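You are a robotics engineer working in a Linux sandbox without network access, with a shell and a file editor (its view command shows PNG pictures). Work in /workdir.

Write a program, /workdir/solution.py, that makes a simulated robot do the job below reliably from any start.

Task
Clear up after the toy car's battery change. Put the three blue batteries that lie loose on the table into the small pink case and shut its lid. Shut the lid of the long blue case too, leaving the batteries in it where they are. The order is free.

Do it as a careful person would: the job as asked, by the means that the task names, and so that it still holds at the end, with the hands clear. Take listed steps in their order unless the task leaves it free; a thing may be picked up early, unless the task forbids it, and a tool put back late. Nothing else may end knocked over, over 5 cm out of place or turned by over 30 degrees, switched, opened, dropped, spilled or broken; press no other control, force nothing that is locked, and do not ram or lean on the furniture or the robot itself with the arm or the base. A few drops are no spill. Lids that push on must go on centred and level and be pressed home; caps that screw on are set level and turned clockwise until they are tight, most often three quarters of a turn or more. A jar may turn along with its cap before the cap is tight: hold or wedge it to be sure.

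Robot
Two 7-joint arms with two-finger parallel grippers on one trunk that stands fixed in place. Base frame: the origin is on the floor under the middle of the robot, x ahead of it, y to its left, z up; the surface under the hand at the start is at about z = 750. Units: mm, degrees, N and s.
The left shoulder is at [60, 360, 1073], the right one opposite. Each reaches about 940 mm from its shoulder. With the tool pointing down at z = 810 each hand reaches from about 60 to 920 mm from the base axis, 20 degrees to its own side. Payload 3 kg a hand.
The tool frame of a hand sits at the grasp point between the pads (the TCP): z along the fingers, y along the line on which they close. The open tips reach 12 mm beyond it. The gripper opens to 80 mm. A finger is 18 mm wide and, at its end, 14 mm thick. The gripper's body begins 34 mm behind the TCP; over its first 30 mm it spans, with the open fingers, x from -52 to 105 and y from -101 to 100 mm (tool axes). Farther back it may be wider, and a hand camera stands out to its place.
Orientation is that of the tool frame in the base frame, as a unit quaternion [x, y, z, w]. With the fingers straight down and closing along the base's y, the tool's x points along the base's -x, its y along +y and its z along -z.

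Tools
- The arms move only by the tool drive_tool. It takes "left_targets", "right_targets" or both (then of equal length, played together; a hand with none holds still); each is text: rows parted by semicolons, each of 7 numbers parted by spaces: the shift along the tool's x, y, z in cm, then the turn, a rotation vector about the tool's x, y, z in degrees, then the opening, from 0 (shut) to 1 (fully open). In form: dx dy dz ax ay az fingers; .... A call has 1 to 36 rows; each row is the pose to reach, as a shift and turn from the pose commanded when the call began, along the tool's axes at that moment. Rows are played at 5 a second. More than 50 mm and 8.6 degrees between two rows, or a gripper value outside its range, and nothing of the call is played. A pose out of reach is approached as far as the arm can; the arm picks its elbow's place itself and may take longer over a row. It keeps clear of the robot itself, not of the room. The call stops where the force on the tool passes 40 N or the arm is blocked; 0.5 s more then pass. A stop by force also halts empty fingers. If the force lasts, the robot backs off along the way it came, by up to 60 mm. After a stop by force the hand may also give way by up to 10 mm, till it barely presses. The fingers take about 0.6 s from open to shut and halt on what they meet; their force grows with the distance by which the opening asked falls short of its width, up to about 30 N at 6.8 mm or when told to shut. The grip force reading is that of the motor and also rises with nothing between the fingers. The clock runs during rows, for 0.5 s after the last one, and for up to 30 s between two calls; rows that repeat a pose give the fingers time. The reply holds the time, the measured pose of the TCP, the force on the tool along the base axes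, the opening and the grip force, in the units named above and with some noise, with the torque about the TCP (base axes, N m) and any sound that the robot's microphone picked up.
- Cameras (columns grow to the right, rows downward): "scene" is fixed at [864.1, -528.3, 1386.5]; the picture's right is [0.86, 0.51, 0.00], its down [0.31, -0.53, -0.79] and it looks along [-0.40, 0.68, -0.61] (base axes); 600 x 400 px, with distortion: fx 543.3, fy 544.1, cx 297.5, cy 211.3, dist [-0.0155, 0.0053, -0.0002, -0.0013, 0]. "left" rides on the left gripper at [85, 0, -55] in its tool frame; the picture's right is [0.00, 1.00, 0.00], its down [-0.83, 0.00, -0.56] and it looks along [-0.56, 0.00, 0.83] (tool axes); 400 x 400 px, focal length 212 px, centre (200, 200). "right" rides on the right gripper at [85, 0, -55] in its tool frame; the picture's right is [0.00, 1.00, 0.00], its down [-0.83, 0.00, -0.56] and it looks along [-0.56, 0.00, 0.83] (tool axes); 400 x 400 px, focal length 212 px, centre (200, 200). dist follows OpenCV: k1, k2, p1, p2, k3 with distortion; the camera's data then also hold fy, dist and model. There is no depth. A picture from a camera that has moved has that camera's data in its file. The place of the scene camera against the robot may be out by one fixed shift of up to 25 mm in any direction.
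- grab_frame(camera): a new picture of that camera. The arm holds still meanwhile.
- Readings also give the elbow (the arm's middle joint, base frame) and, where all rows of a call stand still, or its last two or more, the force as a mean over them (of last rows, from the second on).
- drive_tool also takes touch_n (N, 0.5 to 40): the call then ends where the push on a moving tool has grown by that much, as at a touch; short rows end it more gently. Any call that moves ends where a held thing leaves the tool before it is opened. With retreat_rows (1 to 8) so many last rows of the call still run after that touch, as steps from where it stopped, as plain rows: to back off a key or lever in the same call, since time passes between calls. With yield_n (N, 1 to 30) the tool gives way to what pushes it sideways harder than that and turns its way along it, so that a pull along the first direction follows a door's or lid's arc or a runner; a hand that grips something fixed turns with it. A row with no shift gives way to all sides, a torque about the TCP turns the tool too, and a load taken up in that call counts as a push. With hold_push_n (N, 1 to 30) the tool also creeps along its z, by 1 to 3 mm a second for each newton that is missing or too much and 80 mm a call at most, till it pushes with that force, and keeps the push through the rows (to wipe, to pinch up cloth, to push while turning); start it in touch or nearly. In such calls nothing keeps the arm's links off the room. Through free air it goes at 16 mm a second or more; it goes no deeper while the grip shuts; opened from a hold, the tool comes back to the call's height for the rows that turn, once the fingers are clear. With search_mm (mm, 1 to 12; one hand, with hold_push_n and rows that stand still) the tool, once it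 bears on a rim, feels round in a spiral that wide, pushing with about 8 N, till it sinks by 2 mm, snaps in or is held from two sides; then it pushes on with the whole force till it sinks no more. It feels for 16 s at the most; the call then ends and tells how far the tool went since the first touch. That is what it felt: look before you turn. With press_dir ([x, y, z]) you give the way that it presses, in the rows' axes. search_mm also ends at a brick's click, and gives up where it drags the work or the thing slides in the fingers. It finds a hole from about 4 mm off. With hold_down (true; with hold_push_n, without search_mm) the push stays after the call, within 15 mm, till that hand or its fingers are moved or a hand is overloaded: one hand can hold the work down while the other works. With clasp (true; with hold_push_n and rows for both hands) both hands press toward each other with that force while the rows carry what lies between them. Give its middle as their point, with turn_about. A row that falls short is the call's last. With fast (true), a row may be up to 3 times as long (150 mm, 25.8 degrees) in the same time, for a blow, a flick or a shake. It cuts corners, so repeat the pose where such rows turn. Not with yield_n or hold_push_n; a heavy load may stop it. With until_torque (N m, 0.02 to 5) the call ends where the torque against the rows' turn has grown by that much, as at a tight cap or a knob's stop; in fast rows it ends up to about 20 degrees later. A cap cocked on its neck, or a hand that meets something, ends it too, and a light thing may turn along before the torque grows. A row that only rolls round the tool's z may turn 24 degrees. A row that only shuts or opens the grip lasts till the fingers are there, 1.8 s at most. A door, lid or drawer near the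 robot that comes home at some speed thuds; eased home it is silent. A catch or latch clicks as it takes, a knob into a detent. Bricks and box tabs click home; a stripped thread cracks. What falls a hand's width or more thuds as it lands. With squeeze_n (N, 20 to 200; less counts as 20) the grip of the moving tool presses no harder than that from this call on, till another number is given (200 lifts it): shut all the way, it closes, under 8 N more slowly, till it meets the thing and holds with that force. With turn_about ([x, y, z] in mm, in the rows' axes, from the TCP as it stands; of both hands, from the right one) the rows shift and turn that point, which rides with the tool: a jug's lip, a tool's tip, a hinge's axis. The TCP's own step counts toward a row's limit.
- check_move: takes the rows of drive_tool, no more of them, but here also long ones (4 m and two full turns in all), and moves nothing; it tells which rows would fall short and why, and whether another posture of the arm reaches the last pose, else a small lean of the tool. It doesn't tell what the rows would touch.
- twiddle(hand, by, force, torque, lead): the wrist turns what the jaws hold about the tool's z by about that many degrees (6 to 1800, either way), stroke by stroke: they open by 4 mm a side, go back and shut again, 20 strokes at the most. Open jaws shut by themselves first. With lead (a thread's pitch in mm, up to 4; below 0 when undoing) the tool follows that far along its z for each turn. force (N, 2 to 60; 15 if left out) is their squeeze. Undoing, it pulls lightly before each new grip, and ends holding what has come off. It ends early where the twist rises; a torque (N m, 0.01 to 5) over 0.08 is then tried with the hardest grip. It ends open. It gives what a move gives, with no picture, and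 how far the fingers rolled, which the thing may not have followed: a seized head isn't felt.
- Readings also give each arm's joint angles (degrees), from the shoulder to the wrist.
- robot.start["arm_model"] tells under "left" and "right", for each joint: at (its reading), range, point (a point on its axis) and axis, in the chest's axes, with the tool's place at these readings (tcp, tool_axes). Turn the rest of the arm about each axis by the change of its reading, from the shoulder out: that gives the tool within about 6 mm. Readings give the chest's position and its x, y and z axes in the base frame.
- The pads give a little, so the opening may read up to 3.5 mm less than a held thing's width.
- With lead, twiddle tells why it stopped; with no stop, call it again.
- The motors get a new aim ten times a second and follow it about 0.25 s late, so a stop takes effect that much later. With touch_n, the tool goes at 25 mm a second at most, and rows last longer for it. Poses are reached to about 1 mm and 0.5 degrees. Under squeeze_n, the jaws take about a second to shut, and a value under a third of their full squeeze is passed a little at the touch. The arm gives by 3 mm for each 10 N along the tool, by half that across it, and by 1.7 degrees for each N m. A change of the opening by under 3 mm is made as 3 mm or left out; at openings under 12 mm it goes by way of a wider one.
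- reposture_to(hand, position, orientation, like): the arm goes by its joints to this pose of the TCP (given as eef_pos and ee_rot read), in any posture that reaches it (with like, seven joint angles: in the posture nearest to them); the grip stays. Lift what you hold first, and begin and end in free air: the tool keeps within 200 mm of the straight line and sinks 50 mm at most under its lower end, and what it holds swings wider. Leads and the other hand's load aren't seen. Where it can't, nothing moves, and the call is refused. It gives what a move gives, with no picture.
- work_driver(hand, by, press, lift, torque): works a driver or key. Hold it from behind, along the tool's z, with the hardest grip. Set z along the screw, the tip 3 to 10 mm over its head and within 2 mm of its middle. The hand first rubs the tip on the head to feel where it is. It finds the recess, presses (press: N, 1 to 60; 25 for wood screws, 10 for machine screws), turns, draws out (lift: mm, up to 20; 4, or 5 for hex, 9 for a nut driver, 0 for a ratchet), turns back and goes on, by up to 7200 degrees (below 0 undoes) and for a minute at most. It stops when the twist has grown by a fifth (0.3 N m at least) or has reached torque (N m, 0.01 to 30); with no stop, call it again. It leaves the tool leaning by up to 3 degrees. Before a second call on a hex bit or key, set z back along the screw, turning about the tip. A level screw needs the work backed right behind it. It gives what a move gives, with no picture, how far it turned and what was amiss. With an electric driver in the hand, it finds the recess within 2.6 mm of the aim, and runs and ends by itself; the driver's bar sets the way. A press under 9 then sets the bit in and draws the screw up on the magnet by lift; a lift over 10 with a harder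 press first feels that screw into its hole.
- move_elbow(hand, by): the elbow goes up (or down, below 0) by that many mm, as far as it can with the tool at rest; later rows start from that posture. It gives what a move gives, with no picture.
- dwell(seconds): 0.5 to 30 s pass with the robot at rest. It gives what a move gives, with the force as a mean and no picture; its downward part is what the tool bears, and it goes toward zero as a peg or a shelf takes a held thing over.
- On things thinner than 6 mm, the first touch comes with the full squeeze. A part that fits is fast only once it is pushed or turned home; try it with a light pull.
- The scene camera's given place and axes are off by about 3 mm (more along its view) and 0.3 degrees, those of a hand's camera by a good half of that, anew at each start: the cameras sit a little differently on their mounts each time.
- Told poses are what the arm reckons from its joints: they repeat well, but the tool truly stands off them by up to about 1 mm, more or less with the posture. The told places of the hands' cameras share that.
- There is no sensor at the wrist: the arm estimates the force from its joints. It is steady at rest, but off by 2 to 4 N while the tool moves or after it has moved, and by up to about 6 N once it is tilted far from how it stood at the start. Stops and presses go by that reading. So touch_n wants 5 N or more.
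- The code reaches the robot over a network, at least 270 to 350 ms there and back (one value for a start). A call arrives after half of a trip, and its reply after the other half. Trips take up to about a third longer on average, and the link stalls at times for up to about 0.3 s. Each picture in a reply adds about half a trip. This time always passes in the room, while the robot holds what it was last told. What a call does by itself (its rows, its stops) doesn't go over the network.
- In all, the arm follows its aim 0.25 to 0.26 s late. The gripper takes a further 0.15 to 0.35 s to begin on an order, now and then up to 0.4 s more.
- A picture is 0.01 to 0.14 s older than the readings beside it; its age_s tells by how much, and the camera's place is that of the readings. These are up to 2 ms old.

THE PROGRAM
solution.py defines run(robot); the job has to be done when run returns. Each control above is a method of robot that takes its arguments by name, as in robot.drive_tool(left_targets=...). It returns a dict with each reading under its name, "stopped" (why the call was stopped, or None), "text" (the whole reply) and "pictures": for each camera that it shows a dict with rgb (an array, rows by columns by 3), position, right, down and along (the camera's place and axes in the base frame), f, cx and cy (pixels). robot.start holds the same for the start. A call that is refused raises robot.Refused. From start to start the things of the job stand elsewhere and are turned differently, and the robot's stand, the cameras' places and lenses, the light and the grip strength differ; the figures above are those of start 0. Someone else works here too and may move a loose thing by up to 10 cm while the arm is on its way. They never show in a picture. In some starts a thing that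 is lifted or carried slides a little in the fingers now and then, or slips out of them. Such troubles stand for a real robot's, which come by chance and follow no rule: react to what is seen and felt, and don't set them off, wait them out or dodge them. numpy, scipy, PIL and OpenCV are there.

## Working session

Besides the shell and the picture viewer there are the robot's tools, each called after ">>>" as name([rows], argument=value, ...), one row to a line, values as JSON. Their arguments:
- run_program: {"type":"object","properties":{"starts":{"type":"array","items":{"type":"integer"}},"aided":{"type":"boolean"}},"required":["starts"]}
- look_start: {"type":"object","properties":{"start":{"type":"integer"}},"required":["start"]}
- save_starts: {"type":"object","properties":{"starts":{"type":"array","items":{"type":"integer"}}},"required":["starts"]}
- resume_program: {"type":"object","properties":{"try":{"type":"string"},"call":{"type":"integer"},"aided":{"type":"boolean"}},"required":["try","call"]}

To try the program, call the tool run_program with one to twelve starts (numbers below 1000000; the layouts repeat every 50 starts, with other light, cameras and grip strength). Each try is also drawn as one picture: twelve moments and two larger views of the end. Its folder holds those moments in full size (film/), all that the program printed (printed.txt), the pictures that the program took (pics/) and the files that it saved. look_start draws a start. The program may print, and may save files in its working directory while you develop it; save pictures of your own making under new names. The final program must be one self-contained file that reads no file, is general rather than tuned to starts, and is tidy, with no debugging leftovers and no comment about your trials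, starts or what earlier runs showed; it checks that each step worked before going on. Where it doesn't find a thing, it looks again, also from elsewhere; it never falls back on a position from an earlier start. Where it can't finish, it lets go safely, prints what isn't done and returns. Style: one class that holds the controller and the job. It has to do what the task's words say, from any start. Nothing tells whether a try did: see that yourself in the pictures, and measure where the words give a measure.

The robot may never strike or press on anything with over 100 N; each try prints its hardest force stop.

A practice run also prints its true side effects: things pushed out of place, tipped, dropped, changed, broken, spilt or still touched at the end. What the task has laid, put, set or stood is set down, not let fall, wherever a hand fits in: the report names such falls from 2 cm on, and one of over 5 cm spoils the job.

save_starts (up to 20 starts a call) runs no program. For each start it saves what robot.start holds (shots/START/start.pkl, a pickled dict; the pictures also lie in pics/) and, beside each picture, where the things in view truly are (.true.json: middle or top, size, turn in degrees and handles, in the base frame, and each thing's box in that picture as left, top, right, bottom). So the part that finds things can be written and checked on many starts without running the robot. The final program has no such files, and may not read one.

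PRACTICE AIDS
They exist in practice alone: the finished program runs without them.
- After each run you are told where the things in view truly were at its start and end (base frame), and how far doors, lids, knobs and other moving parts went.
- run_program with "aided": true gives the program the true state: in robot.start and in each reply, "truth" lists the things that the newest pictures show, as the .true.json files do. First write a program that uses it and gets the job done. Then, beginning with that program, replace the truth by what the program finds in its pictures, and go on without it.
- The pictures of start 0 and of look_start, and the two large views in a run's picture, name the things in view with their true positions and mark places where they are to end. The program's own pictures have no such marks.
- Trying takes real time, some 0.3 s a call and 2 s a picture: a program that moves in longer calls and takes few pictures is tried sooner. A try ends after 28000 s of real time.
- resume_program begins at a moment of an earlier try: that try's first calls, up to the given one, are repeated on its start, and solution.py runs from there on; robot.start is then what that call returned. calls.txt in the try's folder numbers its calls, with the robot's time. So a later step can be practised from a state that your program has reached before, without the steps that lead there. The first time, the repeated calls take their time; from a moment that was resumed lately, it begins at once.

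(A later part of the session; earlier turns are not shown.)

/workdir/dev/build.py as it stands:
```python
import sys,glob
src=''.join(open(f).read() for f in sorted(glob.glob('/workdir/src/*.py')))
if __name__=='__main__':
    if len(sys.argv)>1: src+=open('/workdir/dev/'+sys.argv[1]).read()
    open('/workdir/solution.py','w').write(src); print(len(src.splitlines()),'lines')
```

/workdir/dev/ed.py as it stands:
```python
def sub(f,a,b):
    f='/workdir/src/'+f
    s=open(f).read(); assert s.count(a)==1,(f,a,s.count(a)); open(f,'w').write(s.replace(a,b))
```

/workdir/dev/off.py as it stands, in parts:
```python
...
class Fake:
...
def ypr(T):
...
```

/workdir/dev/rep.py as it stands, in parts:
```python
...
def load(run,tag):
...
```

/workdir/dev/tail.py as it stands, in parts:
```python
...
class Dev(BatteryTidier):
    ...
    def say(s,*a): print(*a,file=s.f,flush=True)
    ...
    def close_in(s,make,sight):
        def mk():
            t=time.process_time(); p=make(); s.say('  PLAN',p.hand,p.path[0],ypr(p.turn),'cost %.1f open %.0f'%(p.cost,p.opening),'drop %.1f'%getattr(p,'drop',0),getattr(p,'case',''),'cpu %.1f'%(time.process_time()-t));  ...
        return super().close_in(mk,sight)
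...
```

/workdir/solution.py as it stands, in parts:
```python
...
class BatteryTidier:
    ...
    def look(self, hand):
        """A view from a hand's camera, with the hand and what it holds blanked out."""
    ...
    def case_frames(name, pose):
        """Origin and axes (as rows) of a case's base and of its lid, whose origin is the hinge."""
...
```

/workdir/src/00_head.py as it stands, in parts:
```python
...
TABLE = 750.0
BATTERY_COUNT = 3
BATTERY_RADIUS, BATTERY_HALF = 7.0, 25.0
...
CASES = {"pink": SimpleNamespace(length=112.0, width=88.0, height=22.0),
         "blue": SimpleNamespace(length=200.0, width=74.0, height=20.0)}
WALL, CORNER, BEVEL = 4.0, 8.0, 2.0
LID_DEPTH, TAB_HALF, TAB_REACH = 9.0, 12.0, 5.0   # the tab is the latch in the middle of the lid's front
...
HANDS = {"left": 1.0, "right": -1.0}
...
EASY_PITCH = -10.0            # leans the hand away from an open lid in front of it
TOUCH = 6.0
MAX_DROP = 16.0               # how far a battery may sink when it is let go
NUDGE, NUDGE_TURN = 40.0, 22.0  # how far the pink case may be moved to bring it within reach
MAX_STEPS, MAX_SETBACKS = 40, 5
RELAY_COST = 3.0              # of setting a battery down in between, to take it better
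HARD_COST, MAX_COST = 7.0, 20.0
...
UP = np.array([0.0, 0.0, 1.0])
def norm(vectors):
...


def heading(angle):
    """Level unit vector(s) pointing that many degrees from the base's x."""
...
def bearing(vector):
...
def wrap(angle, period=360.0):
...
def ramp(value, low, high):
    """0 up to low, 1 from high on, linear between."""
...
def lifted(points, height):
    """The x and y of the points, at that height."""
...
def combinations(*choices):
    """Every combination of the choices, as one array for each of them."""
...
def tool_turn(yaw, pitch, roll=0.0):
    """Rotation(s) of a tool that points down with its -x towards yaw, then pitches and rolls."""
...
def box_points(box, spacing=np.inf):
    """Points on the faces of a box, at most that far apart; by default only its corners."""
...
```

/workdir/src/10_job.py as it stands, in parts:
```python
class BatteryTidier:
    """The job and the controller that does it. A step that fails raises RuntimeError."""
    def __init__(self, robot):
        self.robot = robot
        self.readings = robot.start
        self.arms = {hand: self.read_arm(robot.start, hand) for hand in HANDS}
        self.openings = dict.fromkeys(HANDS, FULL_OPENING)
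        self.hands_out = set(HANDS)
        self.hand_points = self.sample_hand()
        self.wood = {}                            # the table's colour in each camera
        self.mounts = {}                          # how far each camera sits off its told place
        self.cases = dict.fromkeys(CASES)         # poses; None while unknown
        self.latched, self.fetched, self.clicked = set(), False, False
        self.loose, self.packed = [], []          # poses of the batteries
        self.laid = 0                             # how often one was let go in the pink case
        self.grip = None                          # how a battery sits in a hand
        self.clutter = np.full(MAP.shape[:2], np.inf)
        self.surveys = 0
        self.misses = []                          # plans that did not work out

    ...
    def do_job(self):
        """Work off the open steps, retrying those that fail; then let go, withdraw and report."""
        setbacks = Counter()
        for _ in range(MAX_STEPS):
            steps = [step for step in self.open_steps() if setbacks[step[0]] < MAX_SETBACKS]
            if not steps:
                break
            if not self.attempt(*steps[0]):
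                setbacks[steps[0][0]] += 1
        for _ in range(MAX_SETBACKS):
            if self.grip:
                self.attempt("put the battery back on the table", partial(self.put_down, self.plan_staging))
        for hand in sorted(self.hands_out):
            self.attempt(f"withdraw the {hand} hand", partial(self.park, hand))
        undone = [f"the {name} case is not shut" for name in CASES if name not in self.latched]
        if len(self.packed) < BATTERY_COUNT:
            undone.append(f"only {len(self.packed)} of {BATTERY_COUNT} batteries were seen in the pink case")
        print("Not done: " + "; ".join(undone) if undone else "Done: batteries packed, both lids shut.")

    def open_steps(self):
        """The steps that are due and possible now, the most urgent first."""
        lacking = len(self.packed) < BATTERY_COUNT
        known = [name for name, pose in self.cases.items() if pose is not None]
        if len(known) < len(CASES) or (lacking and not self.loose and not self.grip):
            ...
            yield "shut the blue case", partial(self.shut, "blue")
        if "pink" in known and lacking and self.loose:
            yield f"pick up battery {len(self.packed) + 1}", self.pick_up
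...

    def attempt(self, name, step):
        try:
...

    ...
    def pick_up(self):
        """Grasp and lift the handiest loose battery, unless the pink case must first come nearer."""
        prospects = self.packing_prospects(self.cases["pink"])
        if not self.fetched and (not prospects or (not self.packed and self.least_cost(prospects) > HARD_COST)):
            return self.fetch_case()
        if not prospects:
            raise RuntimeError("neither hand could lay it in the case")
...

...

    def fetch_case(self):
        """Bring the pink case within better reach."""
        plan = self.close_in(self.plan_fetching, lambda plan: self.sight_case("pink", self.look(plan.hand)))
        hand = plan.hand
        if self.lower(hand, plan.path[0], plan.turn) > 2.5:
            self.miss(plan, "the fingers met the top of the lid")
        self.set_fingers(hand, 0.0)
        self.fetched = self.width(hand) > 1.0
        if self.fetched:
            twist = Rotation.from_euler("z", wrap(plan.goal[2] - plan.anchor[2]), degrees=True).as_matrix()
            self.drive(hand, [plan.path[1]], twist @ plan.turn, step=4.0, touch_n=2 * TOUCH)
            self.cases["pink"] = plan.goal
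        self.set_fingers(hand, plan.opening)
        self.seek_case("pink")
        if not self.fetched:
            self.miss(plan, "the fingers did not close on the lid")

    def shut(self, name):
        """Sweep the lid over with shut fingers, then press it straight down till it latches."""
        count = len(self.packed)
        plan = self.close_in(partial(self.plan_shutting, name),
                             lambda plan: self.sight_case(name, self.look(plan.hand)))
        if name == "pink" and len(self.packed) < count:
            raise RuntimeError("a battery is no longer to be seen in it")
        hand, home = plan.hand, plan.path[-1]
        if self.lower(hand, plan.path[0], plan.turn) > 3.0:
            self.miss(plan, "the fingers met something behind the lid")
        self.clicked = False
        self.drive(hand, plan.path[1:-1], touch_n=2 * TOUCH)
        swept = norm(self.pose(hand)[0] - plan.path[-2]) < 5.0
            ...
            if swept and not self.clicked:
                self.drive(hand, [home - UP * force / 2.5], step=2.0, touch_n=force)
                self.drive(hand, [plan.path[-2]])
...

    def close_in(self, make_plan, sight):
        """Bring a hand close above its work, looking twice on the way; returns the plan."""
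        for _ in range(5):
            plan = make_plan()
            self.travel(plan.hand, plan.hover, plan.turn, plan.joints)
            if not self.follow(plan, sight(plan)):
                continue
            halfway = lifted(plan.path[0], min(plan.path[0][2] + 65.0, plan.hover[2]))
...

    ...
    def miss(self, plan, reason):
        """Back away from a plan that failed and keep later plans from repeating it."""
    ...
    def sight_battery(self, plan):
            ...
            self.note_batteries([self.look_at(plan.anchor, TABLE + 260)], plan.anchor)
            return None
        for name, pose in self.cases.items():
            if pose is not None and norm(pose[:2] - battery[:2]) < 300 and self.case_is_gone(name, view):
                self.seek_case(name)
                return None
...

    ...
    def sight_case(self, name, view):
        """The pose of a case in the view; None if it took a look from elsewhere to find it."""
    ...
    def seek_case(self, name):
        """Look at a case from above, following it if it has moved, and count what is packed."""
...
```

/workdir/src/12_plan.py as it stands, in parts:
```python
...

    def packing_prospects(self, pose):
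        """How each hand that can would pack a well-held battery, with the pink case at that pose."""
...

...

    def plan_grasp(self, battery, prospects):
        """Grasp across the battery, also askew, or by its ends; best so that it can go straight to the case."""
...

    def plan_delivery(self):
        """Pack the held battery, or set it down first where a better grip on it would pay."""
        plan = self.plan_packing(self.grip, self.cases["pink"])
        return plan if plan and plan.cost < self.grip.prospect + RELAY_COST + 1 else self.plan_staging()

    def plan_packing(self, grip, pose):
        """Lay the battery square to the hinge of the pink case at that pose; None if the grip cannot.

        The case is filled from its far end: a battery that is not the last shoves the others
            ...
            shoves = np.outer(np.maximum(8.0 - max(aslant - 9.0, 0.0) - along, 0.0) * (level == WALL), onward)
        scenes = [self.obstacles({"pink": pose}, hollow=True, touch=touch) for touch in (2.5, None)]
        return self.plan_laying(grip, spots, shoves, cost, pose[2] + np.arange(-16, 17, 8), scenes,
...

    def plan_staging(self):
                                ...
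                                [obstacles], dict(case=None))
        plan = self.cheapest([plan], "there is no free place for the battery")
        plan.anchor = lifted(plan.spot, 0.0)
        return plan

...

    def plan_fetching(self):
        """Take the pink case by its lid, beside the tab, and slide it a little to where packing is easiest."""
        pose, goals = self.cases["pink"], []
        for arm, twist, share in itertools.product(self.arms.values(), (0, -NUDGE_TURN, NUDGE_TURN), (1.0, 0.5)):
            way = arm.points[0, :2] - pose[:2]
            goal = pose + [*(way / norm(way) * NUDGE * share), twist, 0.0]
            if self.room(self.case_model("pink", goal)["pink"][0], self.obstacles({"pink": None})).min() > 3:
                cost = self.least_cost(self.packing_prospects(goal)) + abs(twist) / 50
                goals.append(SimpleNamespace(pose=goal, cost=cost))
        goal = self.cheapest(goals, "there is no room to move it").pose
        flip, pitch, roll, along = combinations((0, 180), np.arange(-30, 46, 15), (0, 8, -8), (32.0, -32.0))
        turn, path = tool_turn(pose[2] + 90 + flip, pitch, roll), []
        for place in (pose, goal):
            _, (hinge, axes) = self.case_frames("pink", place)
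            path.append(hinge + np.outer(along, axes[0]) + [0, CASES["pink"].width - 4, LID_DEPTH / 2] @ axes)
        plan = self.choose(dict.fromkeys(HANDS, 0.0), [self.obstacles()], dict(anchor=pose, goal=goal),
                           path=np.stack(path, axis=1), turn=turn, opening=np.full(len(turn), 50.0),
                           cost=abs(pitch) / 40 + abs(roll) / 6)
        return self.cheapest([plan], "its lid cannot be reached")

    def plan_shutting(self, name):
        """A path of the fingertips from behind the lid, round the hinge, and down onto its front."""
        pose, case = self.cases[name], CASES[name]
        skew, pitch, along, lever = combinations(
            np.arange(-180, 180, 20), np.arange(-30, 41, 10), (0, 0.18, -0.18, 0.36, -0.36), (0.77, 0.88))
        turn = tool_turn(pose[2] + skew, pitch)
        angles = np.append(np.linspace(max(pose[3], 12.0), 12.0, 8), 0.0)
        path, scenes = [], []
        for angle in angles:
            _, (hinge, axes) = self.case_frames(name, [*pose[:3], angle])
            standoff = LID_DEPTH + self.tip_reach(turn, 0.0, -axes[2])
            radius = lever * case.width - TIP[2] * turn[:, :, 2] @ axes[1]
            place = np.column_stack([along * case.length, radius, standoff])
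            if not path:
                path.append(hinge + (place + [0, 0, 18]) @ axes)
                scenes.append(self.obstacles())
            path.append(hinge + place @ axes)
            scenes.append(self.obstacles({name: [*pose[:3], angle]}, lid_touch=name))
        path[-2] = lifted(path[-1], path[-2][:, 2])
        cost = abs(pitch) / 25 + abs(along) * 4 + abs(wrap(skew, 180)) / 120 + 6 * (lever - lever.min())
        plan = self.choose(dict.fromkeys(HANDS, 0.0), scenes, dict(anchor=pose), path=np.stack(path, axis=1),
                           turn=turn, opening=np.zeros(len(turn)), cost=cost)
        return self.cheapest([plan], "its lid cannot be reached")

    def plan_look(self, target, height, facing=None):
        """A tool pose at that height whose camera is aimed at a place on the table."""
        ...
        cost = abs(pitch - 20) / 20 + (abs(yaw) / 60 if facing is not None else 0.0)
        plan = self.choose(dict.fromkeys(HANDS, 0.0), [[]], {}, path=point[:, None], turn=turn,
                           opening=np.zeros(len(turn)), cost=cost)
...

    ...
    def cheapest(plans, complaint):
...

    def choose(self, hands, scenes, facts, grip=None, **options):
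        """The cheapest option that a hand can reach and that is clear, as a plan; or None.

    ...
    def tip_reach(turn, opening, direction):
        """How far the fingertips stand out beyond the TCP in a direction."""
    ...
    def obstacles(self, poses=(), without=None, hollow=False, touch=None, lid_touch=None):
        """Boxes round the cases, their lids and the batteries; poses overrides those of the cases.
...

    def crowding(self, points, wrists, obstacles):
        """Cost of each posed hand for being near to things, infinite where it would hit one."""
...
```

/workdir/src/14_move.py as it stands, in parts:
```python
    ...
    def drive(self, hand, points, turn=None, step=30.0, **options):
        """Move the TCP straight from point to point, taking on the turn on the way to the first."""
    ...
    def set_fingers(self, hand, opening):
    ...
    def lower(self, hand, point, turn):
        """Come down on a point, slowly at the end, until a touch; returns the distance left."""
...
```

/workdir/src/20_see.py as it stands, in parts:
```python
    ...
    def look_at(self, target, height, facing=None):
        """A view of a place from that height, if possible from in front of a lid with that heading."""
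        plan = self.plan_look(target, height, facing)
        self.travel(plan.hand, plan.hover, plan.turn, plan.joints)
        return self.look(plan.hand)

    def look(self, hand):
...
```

```bash
cd /workdir; cp -r src src_v1; cp solution.py dev/solution_v1.py; cd dev; cat > edit1.py <<'EOF'
from ed import sub
import re
def between(f,a,b,new):
    p='/workdir/src/'+f; s=open(p).read(); i=s.index(a); j=s.index(b,i); open(p,'w').write(s[:i]+new+s[j:])
H,J,P,M='00_head.py','10_job.py','12_plan.py','14_move.py'
sub(H,'''NUDGE, NUDGE_TURN = 40.0, 22.0  # how far the pink case may be moved to bring it within reach
''','''EASY_RANGE = 690.0            # a case this near to a shoulder, measured level, is easy to work at
MAX_SLIDE = 240.0             # how far the pink case may be pulled to bring it there
IN_PLACE = 20.0               # how near to its old place it has to end
''')
sub(J,'''        self.latched, self.fetched, self.clicked = set(), False, False
''','''        self.latched, self.clicked = set(), False
        self.home = None                          # where the pink case stood, if it was fetched
''')
sub(J,'''            steps = [step for step in self.open_steps() if setbacks[step[0]] < MAX_SETBACKS]
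            if not steps:
                break
            if not self.attempt(*steps[0]):
                setbacks[steps[0][0]] += 1
''','''            step = next((step for step in self.open_steps() if setbacks[step[0]] < MAX_SETBACKS), None)
            if step is None:
                break
            if not self.attempt(*step):
                setbacks[step[0]] += 1
''')
sub(J,'''        print("Not done: "''','''        if self.out_of_place():
            undone.append("the pink case is not back in its place")
        print("Not done: "''')
between(J,'''        if "pink" in known and lacking and self.loose:''','''    def attempt(''','''        if "pink" not in known:
            return
        if "pink" in self.latched:
            if self.out_of_place():
                yield "put the pink case back", self.return_case
            return
        if self.hard_to_reach():
            yield "bring the pink case nearer", self.fetch_case
        if lacking and self.loose:
            yield f"pick up battery {len(self.packed) + 1}", self.pick_up
        # If all were laid in the case and none turns up elsewhere, one that does not show is taken to be in it.
        if not lacking or (self.laid >= BATTERY_COUNT and not self.loose):
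            yield "shut the pink case", partial(self.shut, "pink")

    def hard_to_reach(self):
        """Whether the pink case is too far for what is left to do or, before work has begun, awkwardly far."""
        if self.range_of(self.cases["pink"]) < EASY_RANGE + IN_PLACE:
            return False
        cost = self.least_cost([self.plan_shutting("pink")])
        if len(self.packed) < BATTERY_COUNT:
            cost = max(cost, self.least_cost(self.packing_prospects()))
        return cost >= (HARD_COST if self.home is None and not self.packed else MAX_COST)

    def out_of_place(self):
        pose = self.cases["pink"]
        return self.home is not None and (pose is None or norm(pose[:2] - self.home[:2]) > IN_PLACE)

''')
sub(J,'''        """Grasp and lift the handiest loose battery, unless the pink case must first come nearer."""
        prospects = self.packing_prospects(self.cases["pink"])
        if not self.fetched and (not prospects or (not self.packed and self.least_cost(prospects) > HARD_COST)):
            return self.fetch_case()
''','''        """Grasp and lift the handiest loose battery."""
        prospects = self.packing_prospects()
''')
between(J,'''    def fetch_case(self):''','''    def shut(self, name):''','''    def fetch_case(self):
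        """Grip the pink case and pull it within easy reach, noting where it stood."""
        plan = self.reach_for("pink", self.plan_fetching)
        self.home = plan.anchor if self.home is None else self.home
        self.set_fingers(plan.hand, 0.0)
        self.slide_case(plan)

    def return_case(self):
        """Push the shut pink case back to where it stood."""
        self.slide_case(self.reach_for("pink", self.plan_returning))

    def slide_case(self, plan):
        """Move the pink case along a plan's path, let go of it, and look whether it has come along."""
        start = self.pose(plan.hand)[0]
        self.drive(plan.hand, plan.path[1:], step=10.0, touch_n=2 * TOUCH)
        self.cases["pink"] = plan.anchor + [*(self.pose(plan.hand)[0] - start)[:2], 0.0, 0.0]
        self.set_fingers(plan.hand, plan.opening)
        self.seek_case("pink")
        if norm(self.cases["pink"][:2] - plan.anchor[:2]) < IN_PLACE / 2:
            self.miss(plan, "it has not moved")

''')
sub(J,'''        plan = self.close_in(partial(self.plan_shutting, name),
                             lambda plan: self.sight_case(name, self.look(plan.hand)))
        if name == "pink" and len(self.packed) < count:
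            raise RuntimeError("a battery is no longer to be seen in it")
        hand, home = plan.hand, plan.path[-1]
        if self.lower(hand, plan.path[0], plan.turn) > 3.0:
            self.miss(plan, "the fingers met something behind the lid")
        self.clicked = False
''','''        plan = self.reach_for(name, partial(self.plan_shutting, name))
        if name == "pink" and len(self.packed) < count:
            raise RuntimeError("a battery is no longer to be seen in it")
        hand, self.clicked = plan.hand, False
''')
sub(J,"[home - UP * force / 2.5]","[plan.path[-1] - UP * force / 2.5]")
sub(J,'''    def close_in(self, make_plan, sight):''','''    def reach_for(self, name, make_plan):
        """Bring a hand to the start of its path at a case; returns the plan."""
        plan = self.close_in(make_plan, lambda plan: self.sight_case(name, self.look(plan.hand)))
        if self.lower(plan.hand, plan.path[0], plan.turn) > 3.0:
            self.miss(plan, "the fingers met something on their way down")
        return plan

    def close_in(self, make_plan, sight):''')
sub(J,'''            plan = make_plan()
''','''            plan = make_plan()
            if plan is None:
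                raise RuntimeError("neither hand has the reach and the room for it")
''')
between(P,'''    def packing_prospects(''','''    def plan_grasp(''','''    def packing_prospects(self):
        """How each hand that can would pack a well-held battery."""
        grips = [SimpleNamespace(hand=hand, width=2 * BATTERY_RADIUS, middle=np.array([0, 0, 8.0]),
                                 axis=tool_turn(0.0, EASY_PITCH)[0]) for hand in HANDS]
        return [plan for plan in map(self.plan_packing, grips) if plan]

    @staticmethod
    def least_cost(plans):
        return min((plan.cost for plan in plans if plan), default=MAX_COST)

    def plan_pick(self, prospects):
        """The best grasp on any loose battery, given the prospects of packing it."""
        plans = (self.plan_grasp(battery, prospects) for battery in self.loose)
        return min(filter(None, plans), key=lambda plan: plan.cost, default=None)

''')
sub(P,'''self.plan_packing(self.grip, self.cases["pink"])''','''self.plan_packing(self.grip)''')
sub(P,'''    def plan_packing(self, grip, pose):
        """Lay the battery square to the hinge of the pink case at that pose; None if the grip cannot.
''','''    def plan_packing(self, grip):
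        """Lay the battery in the pink case, square to its hinge.
''')
sub(P,'''            return None
        (foot, axes), _ = self.case_frames("pink", pose)
''','''            return None
        pose = self.cases["pink"]
        (foot, axes), _ = self.case_frames("pink", pose)
''')
sub(P,'''self.obstacles({"pink": pose}, hollow=True, touch=touch)''','''self.obstacles(hollow=True, touch=touch)''')
sub(P,'''        plan = self.cheapest([plan], "there is no free place for the battery")
        plan.anchor = lifted(plan.spot, 0.0)
''','''        if plan:
            plan.anchor = lifted(plan.spot, 0.0)
''')
between(P,'''    def plan_fetching(self):''','''    def plan_shutting(''','''    def plan_fetching(self):
        """Take the pink case by its lid, beside the tab, or by an end wall, and slide it to a nearer place."""
        pose, case = self.cases["pink"], CASES["pink"]
        course, length = combinations(np.arange(120, 241, 10), np.arange(40, MAX_SLIDE + 1, 20))
        ways = heading(course) * length[:, None]
        ranges, room = self.range_of(pose[:2] + ways[:, :2]), self.room_to_slide(ways)
        costs = (10 * ramp(ranges, EASY_RANGE, EASY_RANGE + 180) + length / 150 + 2 * (1 - ramp(room, 5, 50))
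                 + (wrap(course - pose[2], 90) / 45) ** 2)
        costs[(room < 0) | (ranges > self.range_of(pose) - IN_PLACE)] = np.inf
        way, by_wall, end, flip, pitch, roll = combinations(
            np.argsort(costs)[:6], (False, True), (1, -1), (0, 180), np.arange(-30, 46, 15), (0, 8, -8))
        turn, opening = tool_turn(pose[2] + flip + 90 * ~by_wall, pitch, roll), np.where(by_wall, 26.0, 50.0)
        (foot, axes), (hinge, lid_axes) = self.case_frames("pink", pose)
        on_lid = hinge + np.outer(end * 32, axes[0]) + [0, case.width - 4, LID_DEPTH / 2] @ lid_axes
        on_wall = lifted(foot + np.outer(end * (case.length - WALL) / 2, axes[0]) - axes[1] * case.width / 6,
                         TABLE + WALL + 3 + self.tip_reach(turn, opening, -UP))
        point = np.where(by_wall[:, None], on_wall, on_lid)
        scenes = [self.obstacles(hollow=True, touch=MAX_COST), self.obstacles({"pink": None})]
        return self.choose(dict.fromkeys(HANDS, 0.0), scenes, dict(anchor=pose),
                           path=np.stack([point, point + ways[way] + UP], axis=1), turn=turn, opening=opening,
                           cost=costs[way] + by_wall + abs(pitch) / 40 + abs(roll) / 6)

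    def plan_returning(self):
        """Push the pink case towards its old place with both fingertips, at most a little aslant to its side."""
        pose, case = self.cases["pink"], CASES["pink"]
        lack = lifted(self.home, 0.0) - lifted(pose, 0.0)
        quarter = np.round((bearing(lack) - pose[2]) / 90)
        square = pose[2] + 90 * quarter
        inward, course = heading(square), heading(square + np.clip(bearing(lack) - square, -25, 25))
        way = course * min(lack @ course, MAX_SLIDE)
        if self.room_to_slide(way[None])[0] < 0:
            return None
        flip, lean, roll = combinations((0, 180), np.arange(0, 46, 15), (0, 5, -5))
        turn, opening = tool_turn(square + flip, np.where(flip, -lean, lean), roll), np.full(len(flip), 44.0)
        back = (case.length if quarter % 2 else case.width) / 2 + self.tip_reach(turn, opening, inward)
        touch = lifted(lifted(pose, 0.0) - np.outer(back, inward), TABLE + 6 + self.tip_reach(turn, opening, -UP))
        path = touch[:, None] + [-8 * inward, 0 * inward, way, way - 8 * inward]
        return self.choose(dict.fromkeys(HANDS, 0.0), [self.obstacles()] + 3 * [self.obstacles({"pink": None})],
                           dict(anchor=pose), path=path, turn=turn, opening=opening, cost=lean / 40 + abs(roll) / 4)

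''')
sub(P,'''        plan = self.choose(dict.fromkeys(HANDS, 0.0), scenes, dict(anchor=pose), path=np.stack(path, axis=1),
                           turn=turn, opening=np.zeros(len(turn)), cost=cost)
        return self.cheapest([plan], "its lid cannot be reached")
''','''        return self.choose(dict.fromkeys(HANDS, 0.0), scenes, dict(anchor=pose), path=np.stack(path, axis=1),
                           turn=turn, opening=np.zeros(len(turn)), cost=cost)
''')
between(P,'''        plan = self.choose(dict.fromkeys(HANDS, 0.0), [[]], {}''','''    def choose(''','''        return self.choose(dict.fromkeys(HANDS, 0.0), [[]], {}, path=point[:, None], turn=turn,
                           opening=np.zeros(len(turn)), cost=cost)

''')
EOF
python edit1.py; grep -n "def room\b\|def room(\|def look_at\|def wrist_places" ../src/*.py
```

```text
../src/12_plan.py:283:    def room(self, points, obstacles):
../src/14_move.py:13:    def wrist_places(self, hand, path, turn):
../src/20_see.py:3:    def look_at(self, target, height, facing=None):
```

```bash
cd /workdir/dev; python - <<'EOF'
from ed import sub
sub('12_plan.py','''    def crowding(self''','''    def room_to_slide(self, ways):
        """The room round the pink case at the end of each way; negative if it would hit something."""
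        (foot, axes), _ = self.case_frames("pink", self.cases["pink"])
        x, y, z = CASES["pink"].length / 2, CASES["pink"].width / 2 + LID_DEPTH, CASES["pink"].height
        body = foot + box_points(np.array([[-x, -y, WALL], [x, y, z]]), 12.0) @ axes
        stations = np.linspace(0.0 * ways, ways, 13)[:, :, None]
        room = self.room(body + stations, self.obstacles({"pink": None})).min(axis=-1)
        return np.where(room.min(axis=0) > np.minimum(room[0] - 1.0, 3.0), np.maximum(room[-1], 0.0), -1.0)

    def crowding(self''')
sub('14_move.py','''    def wrist_places(self''','''    def range_of(self, places):
        """The level distance of places from the nearer shoulder."""
        return np.min([norm(places[..., :2] - arm.points[0, :2]) for arm in self.arms.values()], axis=0)

    def wrist_places(self''')
sub('20_see.py','''        plan = self.plan_look(target, height, facing)
''','''        plan = self.plan_look(target, height, facing)
        if plan is None:
            raise RuntimeError("the place is too far to look at")
''')
EOF
cat > tplan.py <<'EOF'
from off import *
lay=pickle.load(open('lay.pkl','rb'))
def sim(P,B,bats,quick=False):
    c=BatteryTidier(Fake(start(0))); c.cases=dict(pink=P.copy(),blue=B.copy()); c.loose=list(bats); c.hands_out={'right'}
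    o=[]; t=time.time(); worst=0
    def f(tag,p):
        nonlocal worst
        if p is None: raise RuntimeError(tag)
        c.hands_out={p.hand}; worst=max(worst,p.cost); y=ypr(p.turn)
        return '%s%s(%d,%d)%.1f'%(tag,p.hand[0],y[1],y[2],p.cost)
    try:
        o.append(f('B',c.plan_shutting('blue'))); c.cases['blue'][3]=0
        for it in range(10):
            if c.hard_to_reach():
                p=c.plan_fetching()
                if p:
                    d=(p.path[1]-p.path[0])[:2]; o.append(f('FETCH'+('W' if p.opening<30 else 'L'),p)+str(d.astype(int)))
                    c.home=P if c.home is None else c.home; c.cases['pink']=c.cases['pink']+[*d,0,0]; continue
                o.append('NOFETCH')
            if not c.loose: break
            k=c.packing_prospects(); least=c.least_cost(k)
            if least>=MAX_COST: raise RuntimeError('no pack')
            if quick: o.append('pack%.1f'%least); worst=max(worst,least); c.loose=[]; break
            p=c.plan_pick(k); o.append(f('|g' if p is None or p.width<20 else '|AX',p)); b=p.anchor; turn=p.turn
            axis = heading(b[2]) @ turn * ([0, 1, 0] if p.width > BATTERY_HALF else [1, 0, 1])
            middle = (lifted(b, 757.) - p.path[0]) @ turn * [1, 0, 1]
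            c.grip=SimpleNamespace(hand=p.hand,width=p.width,middle=middle,axis=axis/norm(axis),prospect=least); c.loose=[x for x in c.loose if x is not b]
            p=c.plan_delivery(); o.append(f('p' if p is None or p.case else 'STAGE',p)); m=p.path[1]+p.turn@middle; q=np.array([m[0],m[1],bearing(p.turn@axis)])
            if p.case and len(c.packed)==1:
                d=p.path[1]-p.path[0]
                if norm(d)>0:
                    d=d[:2]/norm(d); c.packed[0][:2]+=d*max(0,31-(c.packed[0][:2]-m[:2])@d)
            (c.packed if p.case else c.loose).append(q); c.grip=None
        if c.loose: o.append('LOOP'); worst=99
        o.append(f('|P',c.plan_shutting('pink'))); c.cases['pink'][3]=0
        for it in range(4):
            if not c.out_of_place(): break
            p=c.plan_returning(); o.append(f('RET',p)); c.cases['pink']=c.cases['pink']+[*(p.path[-1]-p.path[0])[:2],0,0]
    except RuntimeError as e: o.append('FAIL '+str(e)); worst=99
    return worst,' '.join(o)+' t%.0f'%(time.time()-t)
if __name__=='__main__':
    for s in map(int,sys.argv[1:]) if sys.argv[1:] else lay: print(s,sim(*lay[s])[1],flush=True)
EOF
python build.py; (OMP_NUM_THREADS=1 python tplan.py 40 32 8 7 37 > a.txt 2>&1 & OMP_NUM_THREADS=1 python tplan.py 18 24 29 14 26 > b.txt 2>&1; wait); cat a.txt b.txt
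```

```text
1260 lines
40 Br(0,0)0.3 FETCHLr(30,0)3.8[-196   34] |gr(-10,0)1.9 pr(-15,0)2.4 |gl(-10,0)3.4 pl(-10,-6)4.7 |gl(40,0)6.2 STAGEl(40,0)0.5 |gr(-20,0)0.9 pr(-20,0)1.7 |Pr(0,0)0.3 FAIL RET t31
32 Br(0,0)0.3 FETCHLr(-30,0)4.1[-196   34] |gr(-20,0)0.4 pr(-20,0)1.6 |gr(-10,0)0.4 pr(-15,0)1.9 |gr(-20,0)0.8 pr(-15,0)2.4 |Pr(0,0)0.3 FAIL RET t20
8 Br(0,0)0.3 FETCHLl(15,0)2.3[-180    0] |gr(-20,0)0.8 pr(-20,0)1.6 |gr(-10,0)0.8 pr(-20,0)1.5 |gl(-20,5)5.9 pl(-20,0)3.0 |Pl(0,0)0.3 RETl(0,0)3.7 t18
7 Br(0,0)0.3 |gl(-20,0)0.9 pl(-20,0)1.5 |gl(-20,0)0.5 pl(-20,0)0.8 |gl(-10,0)0.7 pl(-20,0)2.0 |Pl(10,0)1.8 t11
37 Br(0,0)0.3 |gr(-20,0)0.7 pr(-25,12)5.9 |gl(-10,0)2.1 pl(-10,18)7.5 |gl(-10,0)1.6 pl(-10,6)5.7 |Pl(-10,0)0.8 t31
18 Br(0,0)0.3 FETCHLr(-15,0)2.3[-180    0] |gr(-20,0)0.7 pr(-20,0)1.6 |gr(-20,0)2.1 pr(-20,0)0.9 |gl(-10,0)2.3 pl(-15,0)3.5 |Pl(0,0)0.3 RETr(0,0)2.7 t18
24 Br(0,0)0.3 FETCHLl(0,0)1.6[-112   41] |gl(-10,0)0.3 pl(-15,0)2.4 |gl(-10,0)0.5 pl(-15,0)1.7 |gl(-10,0)3.0 pl(-15,0)2.3 |Pl(0,0)0.3 RETl(0,0)1.2 t22
29 Br(0,0)0.3 |gl(-20,0)1.8 pl(-30,0)2.6 |gl(-20,0)0.9 pl(-25,0)1.8 |gl(-10,0)0.9 pl(-25,0)2.4 |Pr(-30,0)5.5 t6
14 Br(0,0)0.3 |gr(-10,0)0.6 pr(-15,18)6.6 |gl(-10,0)3.4 STAGEl(-10,0)0.2 |gr(-10,0)0.8 pr(-15,18)5.6 |gl(-10,-5)4.6 pl(-5,12)7.2 |Pl(-10,0)0.8 t120
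26 Br(0,0)0.8 |gr(-10,0)0.3 pr(-15,0)4.1 |gl(-10,0)3.5 STAGEl(-10,0)0.2 |gr(-10,0)0.8 pr(-15,0)3.2 |gl(40,0)5.4 STAGEl(40,0)0.2 |gr(-20,0)0.8 pr(-20,0)3.2 |Pr(0,0)0.3 t32
```

```bash
cd /workdir/dev; python - <<'EOF'
from ed import sub
sub('12_plan.py','np.where(flip, -lean, lean)','np.where(flip, lean, -lean)')
EOF
cat > tfar.py <<'EOF'
from tplan import *
rng=np.random.default_rng(int(sys.argv[1])); c=BatteryTidier(Fake(start(0)))
n=0
while n<int(sys.argv[2]):
    B=np.array([rng.choice([570,620,670]),rng.choice([-200,-250,-300]),0,90.])
    P=np.array([*(B[:2]+rng.uniform([100,90],[270,480])),rng.uniform(-180,180),90.])
    if not 770<c.range_of(P)<875: continue
    c.cases=dict(pink=P,blue=B); c.loose=[]
    if c.room_to_slide(np.zeros((1,3)))[0]<10: continue
    while len(c.loose)<3:
        b=np.array([*(B[:2]+rng.uniform([-190,200],[300,540])),rng.uniform(-180,180)])
        if c.room(lifted(b,757.)[None],c.obstacles())[0]>45 and c.range_of(b)<880: c.loose.append(b)
    w,t=sim(P,B,c.loose,quick=True); n+=1
    if w>5.5 or len(sys.argv)>3: print(P[:3].astype(int),B[:2].astype(int),t[11:],flush=True)
print('n',n)
EOF
(OMP_NUM_THREADS=1 timeout 560 python tfar.py 1 40 > a.txt 2>&1 & OMP_NUM_THREADS=1 timeout 560 python tfar.py 2 12 v > b.txt 2>&1;  OMP_NUM_THREADS=1 python tplan.py 40 32 >> b.txt; wait); cat a.txt b.txt
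```

```text
[843 -67 -18] [ 620 -300] pack3.9 |Pr(-30,0)6.3 t1
[858 -89 -37] [ 670 -300] pack5.6 |Pr(-30,0)5.1 t1
[866 125  36] [ 620 -250] pack5.4 |Pl(30,0)5.5 t1
[ 875 -164 -139] [ 670 -300] FETCHLr(15,0)6.2[-77 -91] pack6.8 |Pr(-10,0)0.7 RETr(-15,0)2.0 t13
[814  34 -27] [ 620 -250] pack2.5 |Pr(-30,0)5.8 t1
[858  72 -81] [ 620 -200] pack6.9 |Pl(30,0)5.4 t1
[861 136  84] [ 670 -300] FETCHLl(15,0)5.6[-120 -207] pack2.5 |Pr(-10,0)1.4 FAIL RET t6
[859   7  48] [ 620 -200] pack6.9 |Pl(30,0)5.9 t1
[ 827   58 -101] [ 670 -300] pack6.4 |Pl(20,0)3.5 t3
n 40
[ 820  207 -146] [ 670 -200] FETCHLl(0,0)1.3[-76  64] pack2.3 |Pl(0,0)0.3 RETl(0,0)0.8 t4
[789  41  33] [ 620 -250] pack2.3 |Pl(20,0)3.6 t2
[847  14  42] [ 620 -300] pack5.3 |Pl(30,0)5.7 t1
[821  79 -77] [ 670 -250] pack4.1 |Pr(-30,0)4.1 t2
[823 128 105] [ 570 -300] FETCHLl(0,0)1.4[-120    0] pack3.7 |Pl(0,0)0.3 RETl(0,0)0.8 t8
[862  99 -33] [ 670 -300] FETCHWl(-30,0)4.1[-138   80] pack2.1 |Pl(0,0)0.6 RETl(-15,0)1.6 t2
[ 809 -114  168] [ 570 -250] FETCHLr(0,0)1.2[ -70 -121] pack2.4 |Pr(0,0)0.3 RETr(-15,0)1.1 t7
[ 871 -115 -124] [ 620 -300] FETCHLr(15,0)2.3[-177   31] pack3.7 |Pr(0,0)0.3 RETr(30,0)2.1 t8
[ 830  261 -124] [ 620 -200] pack6.2 |Pl(10,0)1.6 t5
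[846 -93  71] [ 620 -200] pack4.4 |Pr(-30,0)4.7 t2
[ 832 -143 -124] [ 570 -300] FETCHLr(0,0)1.1[ -89 -107] pack4.1 |Pr(0,0)0.3 RETr(-15,0)1.2 t12
[ 830   41 -101] [ 670 -300] pack6.9 |Pl(20,0)3.8 t3
n 12
40 Br(0,0)0.3 FETCHLr(30,0)3.8[-196   34] |gr(-10,0)1.9 pr(-15,0)2.4 |gl(-10,0)3.4 pl(-10,-6)4.7 |gl(40,0)6.2 STAGEl(40,0)0.5 |gr(-20,0)0.9 pr(-20,0)1.7 |Pr(0,0)0.3 RETr(15,0)1.9 t30
32 Br(0,0)0.3 FETCHLr(-30,0)4.1[-196   34] |gr(-20,0)0.4 pr(-20,0)1.6 |gr(-10,0)0.4 pr(-15,0)1.9 |gr(-20,0)0.8 pr(-15,0)2.4 |Pr(0,0)0.3 RETr(15,0)1.4 t18
```

```bash
cd /workdir/dev; cat > edit2.py <<'EOF'
from ed import sub
def between(f,a,b,new):
    p='/workdir/src/'+f; s=open(p).read(); i=s.index(a); j=s.index(b,i); open(p,'w').write(s[:i]+new+s[j:])
between('12_plan.py','''        way = course * min(lack @ course, MAX_SLIDE)''','''    def plan_shutting(''','''        share, flip, lean, roll = combinations((1.0, 0.5), (0, 180), np.arange(0, 46, 15), (0, 6, -6))
        ways = np.outer(share * min(lack @ course, MAX_SLIDE), course)
        turn, opening = tool_turn(square + flip, np.where(flip, lean, -lean), roll), np.full(len(ways), 44.0)
        back = (case.length if quarter % 2 else case.width) / 2 + self.tip_reach(turn, opening, inward)
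        touch = lifted(lifted(pose, 0.0) - np.outer(back, inward), TABLE + 6 + self.tip_reach(turn, opening, -UP))
        path = np.stack([touch - 8 * inward, touch, touch + ways, touch + ways - 8 * inward], axis=1)
        cost = np.where(self.room_to_slide(ways) < 0, np.inf, 10 * (1 - share) + lean / 40 + abs(roll) / 4)
        return self.choose(dict.fromkeys(HANDS, 0.0), [self.obstacles()] + 3 * [self.obstacles({"pink": None})],
                           dict(anchor=pose), path=path, turn=turn, opening=opening, cost=cost)

''')
EOF
python edit2.py; cat > t1.py <<'EOF'
from tplan import *
c=BatteryTidier(Fake(start(0))); c.home=np.array([861,136,84,90.]); c.cases=dict(pink=np.array([741,-71,84,0.]),blue=np.array([670,-300,0,0.]))
while c.out_of_place():
    p=c.plan_returning(); print(p.hand,p.cost,ypr(p.turn),p.path[-1]-p.path[0]); c.cases['pink']=c.cases['pink']+[*(p.path[-1]-p.path[0])[:2],0,0]
EOF
OMP_NUM_THREADS=1 python t1.py
python - <<'EOF'
s=open('tail.py').read()
s=s.replace("p=make(); s.say('  PLAN'","p=make(); p and s.say('  PLAN'").replace("p.hand,p.path[0],ypr","p.hand,p.path[0],p.path[-1],ypr")
open('tail.py','w').write(s)
EOF
python build.py tail.py
```

```text
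right 9.065768808202689 [ 84. -15.  -0.] [ 60.  103.5   0. ]
right 12.813290417168812 [-96.  45.  -6.] [30.  51.8  0. ]
1327 linesTraceback (most recent call last):
  File "/workdir/dev/t1.py", line 4, in <module>
    p=c.plan_returning(); print(p.hand,p.cost,ypr(p.turn),p.path[-1]-p.path[0]); c.cases['pink']=c.cases['pink']+[*(p.path[-1]-p.path[0])[:2],0,0]
                                ^^^^^^
AttributeError: 'NoneType' object has no attribute 'hand'
```

```bash
cd /workdir/dev; python - <<'EOF'
from ed import sub
sub('12_plan.py','''        course, length = combinations(np.arange(120, 241, 10), np.arange(40, MAX_SLIDE + 1, 20))
''','''        nearer = bearing(self.arms["left" if pose[1] > 0 else "right"].points[0, :2] - pose[:2])
        course, length = combinations(nearer + np.arange(-48, 49, 8), np.arange(40, MAX_SLIDE + 1, 20))
''')
EOF
sed -i 's/if w>5.5 or/if w>7 or "NOFETCH" in t or t.count("RET")>1 or t.count("FETCH")>1 or/' tfar.py
(OMP_NUM_THREADS=1 timeout 560 python tfar.py 1 80 > a.txt 2>&1 & OMP_NUM_THREADS=1 timeout 560 python tfar.py 3 80 > b.txt 2>&1; wait); cat a.txt b.txt; python build.py tail.py
```

```text
[ 811 -109 -153] [ 670 -300] FETCHLr(0,0)1.8[-136   32] pack2.1 |Pr(0,0)0.3 RETr(0,0)1.0 RETl(-30,0)2.8 t9
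[ 828  -91 -155] [ 620 -200] FETCHLr(0,0)2.6[-210  115] pack2.1 |Pr(0,0)0.3 FAIL RET t9
[861 136  84] [ 670 -300] NOFETCH pack9.7 |Pl(-20,0)3.0 t3
[856 -80 -57] [ 620 -300] FETCHLr(-30,0)3.0[-179   14] pack2.5 |Pr(0,0)0.3 RETr(-15,0)1.0 RETl(-30,0)5.4 t3
[ 788   -2 -161] [ 620 -200] FETCHLr(0,0)1.8[-155   38] pack2.4 |Pr(0,0)0.3 RETr(15,0)1.1 RETl(-15,0)1.4 t11
[ 889 -121   37] [ 620 -300] FETCHWr(-30,0)5.0[-211   60] pack2.0 |Pr(0,0)0.6 RETr(30,0)3.6 RETr(-15,0)2.4 t2
[853 108 153] [ 620 -250] FETCHLl(0,0)3.5[-118  185] pack3.0 |Pl(0,0)0.3 RETl(-15,0)1.1 FAIL RET t10
[ 894 -108   57] [ 670 -200] FETCHWr(-30,0)7.6[-220   94] pack2.6 |Pl(0,0)0.7 RETr(45,0)3.5 t4
n 80
[857  59 -23] [ 620 -200] FETCHWl(-30,0)7.4[-109  143] pack2.0 |Pl(-10,0)0.7 RETl(-15,0)1.8 t1
[869 -29  12] [ 670 -200] FETCHWr(-30,0)5.6[-209   67] pack2.1 |Pl(0,0)0.7 RETr(30,0)2.8 RETl(45,6)6.9 t2
[832   0 100] [ 570 -200] FETCHLr(-30,0)4.3[ -70 -229] pack2.1 |Pr(0,0)0.3 RETr(15,0)7.2 RETr(15,0)9.3 RETr(-15,6)10.7 FAIL RET t4
[ 895  150 -170] [ 670 -250] FETCHLl(30,0)4.4[-140  194] pack2.6 |Pl(0,0)0.3 RETl(0,0)6.0 RETl(30,6)6.0 t5
[872 -47 -31] [ 670 -300] FETCHWr(-30,0)8.4[-95 -72] pack2.2 |Pr(-10,0)2.0 RETr(-15,0)3.3 t2
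[850 -59  25] [ 620 -250] FETCHWr(-30,0)4.6[-196   38] pack2.0 |Pr(0,0)0.5 RETr(15,0)1.9 RETl(-30,0)3.8 t2
[880 -85 -69] [ 620 -250] FETCHLr(-30,0)4.3[-151  -50] pack2.8 |Pr(0,0)0.3 RETr(0,0)8.7 RETr(15,0)1.0 t2
[ 891 -200  -87] [ 670 -300] FETCHLr(-15,0)4.3[-174   97] pack3.3 |Pr(0,0)0.3 RETr(15,0)1.1 FAIL RET t4
[863 157 172] [ 620 -250] FETCHLl(0,0)3.3[-173  135] pack1.9 |Pl(0,0)0.3 RETl(15,0)1.0 FAIL RET t7
n 80
1328 lines
```

```bash
cd /workdir/dev; cat > edit3.py <<'EOF'
from ed import sub
def between(f,a,b,new):
    p='/workdir/src/'+f; s=open(p).read(); i=s.index(a); j=s.index(b,i); open(p,'w').write(s[:i]+new+s[j:])
between('12_plan.py','''    def plan_fetching(self):''','''        costs[(room < 0)''','''    def plan_fetching(self):
        """Take the pink case by its lid, beside the tab, or by an end wall, and slide it to a nearer place.

        It goes nearly square to a side that faces the nearer shoulder, so that one push can bring it back.
        """
        pose, case = self.cases["pink"], CASES["pink"]
        nearer = bearing(self.arms["left" if pose[1] > 0 else "right"].points[0, :2] - pose[:2])
        side, aslant, length = combinations((pose[2] - nearer) % 90 - [0, 90], np.linspace(-1, 1, 9) * MAX_ASLANT,
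                                            np.arange(40, MAX_SLIDE + 1, 20))
        ways = heading(nearer + side + aslant) * length[:, None]
        ranges, room = self.range_of(pose[:2] + ways[:, :2]), self.room_to_slide(ways)
        costs = (10 * ramp(ranges, EASY_RANGE, EASY_RANGE + 180) + 2 * (1 - ramp(room, 5, 50))
                 + 8 * ramp(abs(side), 50, 80) + (aslant / 30) ** 2 + length / 150)
''')
sub('12_plan.py','''        inward, course = heading(square), heading(square + np.clip(bearing(lack) - square, -25, 25))
''','''        inward, course = heading(square), heading(np.clip(bearing(lack), square - MAX_ASLANT, square + MAX_ASLANT))
''')
sub('12_plan.py','''with both fingertips, at most a little aslant to its side."""''','''with both fingertips on one of its sides."""''')
sub('00_head.py','''IN_PLACE = 20.0 ''','''MAX_ASLANT = 24.0             # how far off square to its side it can be pushed without turning
IN_PLACE = 20.0 ''')
EOF
python edit3.py; (OMP_NUM_THREADS=1 timeout 560 python tfar.py 1 80 > a.txt 2>&1 & OMP_NUM_THREADS=1 timeout 560 python tfar.py 3 80 > b.txt 2>&1; wait); cat a.txt b.txt; python build.py tail.py
```

```text
[ 860  -85 -146] [ 620 -200] FETCHLr(0,8)5.3[-123 -101] pack3.5 |Pr(0,0)0.3 RETr(0,-6)12.7 RETr(-15,0)1.5 t9
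[ 828  -91 -155] [ 620 -200] FETCHLr(0,0)3.8[-96 -71] pack3.0 |Pr(0,0)0.3 FAIL RET t10
[861 136  84] [ 670 -300] FETCHLl(-15,0)15.4[-20 198] pack3.9 |Pl(0,0)1.5 RETl(0,6)8.9 RETl(0,-6)9.9 FAIL RET t4
[ 881 -115 -134] [ 670 -250] FETCHLr(30,0)7.3[ -87 -109] pack6.9 |Pr(-10,0)0.7 RETr(-15,0)3.3 t14
[ 889 -121   37] [ 620 -300] FETCHWr(-15,0)7.1[-151  -52] pack2.6 |Pr(-10,0)0.7 RETr(-15,0)3.7 t3
[ 894 -108   57] [ 670 -200] FETCHWr(-30,0)7.6[-215  106] pack2.5 |Pl(0,0)0.7 RETr(45,0)3.5 t7
n 80
[832   0 100] [ 570 -200] FETCHLr(-30,0)12.1[ -56 -233] pack2.3 |Pr(0,0)0.3 RETr(15,0)7.9 RETr(-15,6)10.2 FAIL RET t4
[ 895  150 -170] [ 670 -250] FETCHLl(30,0)9.5[-132  199] pack3.0 |Pl(0,0)0.3 RETl(15,0)6.1 RETl(30,0)8.0 RETl(15,6)9.6 RETl(30,6)10.5 t5
[872 -47 -31] [ 670 -300] FETCHWr(-30,0)8.8[-90 -78] pack2.2 |Pr(-10,0)2.1 RETr(-15,0)3.3 t3
[850 -59  25] [ 620 -250] FETCHWr(-30,0)5.6[-151  -52] pack2.5 |Pr(0,0)0.6 FAIL RET t4
[880 -85 -69] [ 620 -250] FETCHLr(-30,0)4.4[-155  -39] pack2.8 |Pr(0,0)0.3 FAIL RET t3
[ 891 -200  -87] [ 670 -300] FETCHLr(-15,0)5.3[-118  -17] pack3.2 |Pr(0,0)0.3 FAIL RET t4
[ 863 -145 -146] [ 670 -250] FETCHLr(15,0)6.4[-77 -63] pack6.3 |Pr(0,0)0.7 FAIL RET t15
n 80
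1333 lines
```

```bash
cd /workdir/dev; cat > edit4.py <<'EOF'
from ed import sub
def between(f,a,b,new):
    p='/workdir/src/'+f; s=open(p).read(); i=s.index(a); j=s.index(b,i); open(p,'w').write(s[:i]+new+s[j:])
P='12_plan.py'
between(P,'''    def plan_fetching(self):''','''        turn, opening = tool_turn(pose[2] + flip''','''    def ways_to_fetch(self, pose):
        """The best few ways, with their costs, to a free and nearer place from which the case can be pushed back."""
        side, aslant, length = combinations(np.arange(0, 360, 90), np.linspace(-1, 1, 7) * MAX_ASLANT,
                                            np.arange(40, MAX_SLIDE + 1, 25))
        ways = heading(pose[2] + side + aslant) * length[:, None]
        ranges, room = self.range_of(pose[:2] + ways[:, :2]), self.room_to_slide(pose, ways)
        costs = (10 * ramp(ranges, EASY_RANGE, EASY_RANGE + 180) + 2 * (1 - ramp(room, 5, 50))
                 + (aslant / 30) ** 2 + length / 150)
        best = np.flatnonzero((room >= 0) & (ranges < self.range_of(pose) - IN_PLACE))
        best = best[np.argsort(costs[best])[:40]]
        for k in best:
            back = self.plan_pushing(np.array([*pose[:2] + ways[k, :2], pose[2], 0.0]), pose)
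            costs[k] += self.least_cost([back]) / 2
        best = best[np.argsort(costs[best])[:6]]
        return ways[best], costs[best] / 2

    def plan_fetching(self):
        """Take the pink case by its lid, beside the tab, or by an end wall, and slide it nearer."""
        pose, case = self.cases["pink"], CASES["pink"]
        ways, costs = self.ways_to_fetch(pose)
        if not len(ways):
            return None
        way, by_wall, end, flip, pitch, roll = combinations(
            np.arange(len(ways)), (False, True), (1, -1), (0, 180), np.arange(-30, 46, 15), (0, 8, -8))
''')
between(P,'''    def plan_returning(self):''','''        quarter = ''','''    def plan_pushing(self, pose, goal):
        """Push the pink case from a pose towards a goal, with both fingertips on one of its sides."""
        case, lack = CASES["pink"], lifted(goal, 0.0) - lifted(pose, 0.0)
''')
sub(P,'''self.room_to_slide(ways) < 0''','''self.room_to_slide(pose, ways) < 0''')
sub(P,'''        return self.choose(dict.fromkeys(HANDS, 0.0), [self.obstacles()] + 3 * [self.obstacles({"pink": None})],
                           dict(anchor=pose), path=path, turn=turn, opening=opening, cost=cost)
''','''        scenes = [self.obstacles({"pink": pose})] + 3 * [self.obstacles({"pink": None})]
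        return self.choose(dict.fromkeys(HANDS, 0.0), scenes, dict(anchor=pose), path=path, turn=turn,
                           opening=opening, cost=cost)
''')
sub(P,'''    def room_to_slide(self, ways):
        """The room round the pink case at the end of each way; negative if it would hit something."""
        (foot, axes), _ = self.case_frames("pink", self.cases["pink"])
''','''    def room_to_slide(self, pose, ways):
        """The room round the pink case at the end of each way from a pose; negative if it would hit something."""
        (foot, axes), _ = self.case_frames("pink", pose)
''')
sub('10_job.py','''self.reach_for("pink", self.plan_returning)''','''self.reach_for("pink", lambda: self.plan_pushing(self.cases["pink"], self.home))''')
EOF
python edit4.py; sed -i "s/c.plan_returning()/c.plan_pushing(c.cases['pink'],c.home)/" tplan.py; sed -i 's/room_to_slide(np/room_to_slide(P,np/' tfar.py
(OMP_NUM_THREADS=1 timeout 570 python tfar.py 1 80 > a.txt 2>&1 & OMP_NUM_THREADS=1 timeout 570 python tfar.py 3 80 > b.txt 2>&1; wait); cat a.txt b.txt; python build.py tail.py
```

```text
[ 875 -164 -139] [ 670 -300] FETCHLr(15,0)3.9[-68 -58] pack8.1 |Pr(-10,0)0.8 RETr(-15,0)1.6 t14
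[861 136  84] [ 670 -300] FETCHLl(15,0)5.7[-119 -207] pack2.5 |Pr(-10,0)1.4 RETr(30,0)9.1 RETr(45,-6)12.9 FAIL RET t9
[ 881 -115 -134] [ 670 -250] FETCHLr(30,0)5.0[ -78 -144] pack7.1 |Pr(-10,0)0.7 RETr(-15,0)2.3 t15
n 80
[ 895  150 -170] [ 670 -250] FETCHLl(30,0)5.3[-132  199] pack3.0 |Pl(0,0)0.3 RETl(15,0)6.1 RETl(30,0)8.0 RETl(15,6)9.6 RETl(30,6)10.5 t7
[872 -47 -31] [ 670 -300] FETCHWr(-30,0)7.0[-84 -78] pack2.2 |Pr(-20,0)2.3 RETr(-15,0)3.3 t5
n 80
1341 lines
```

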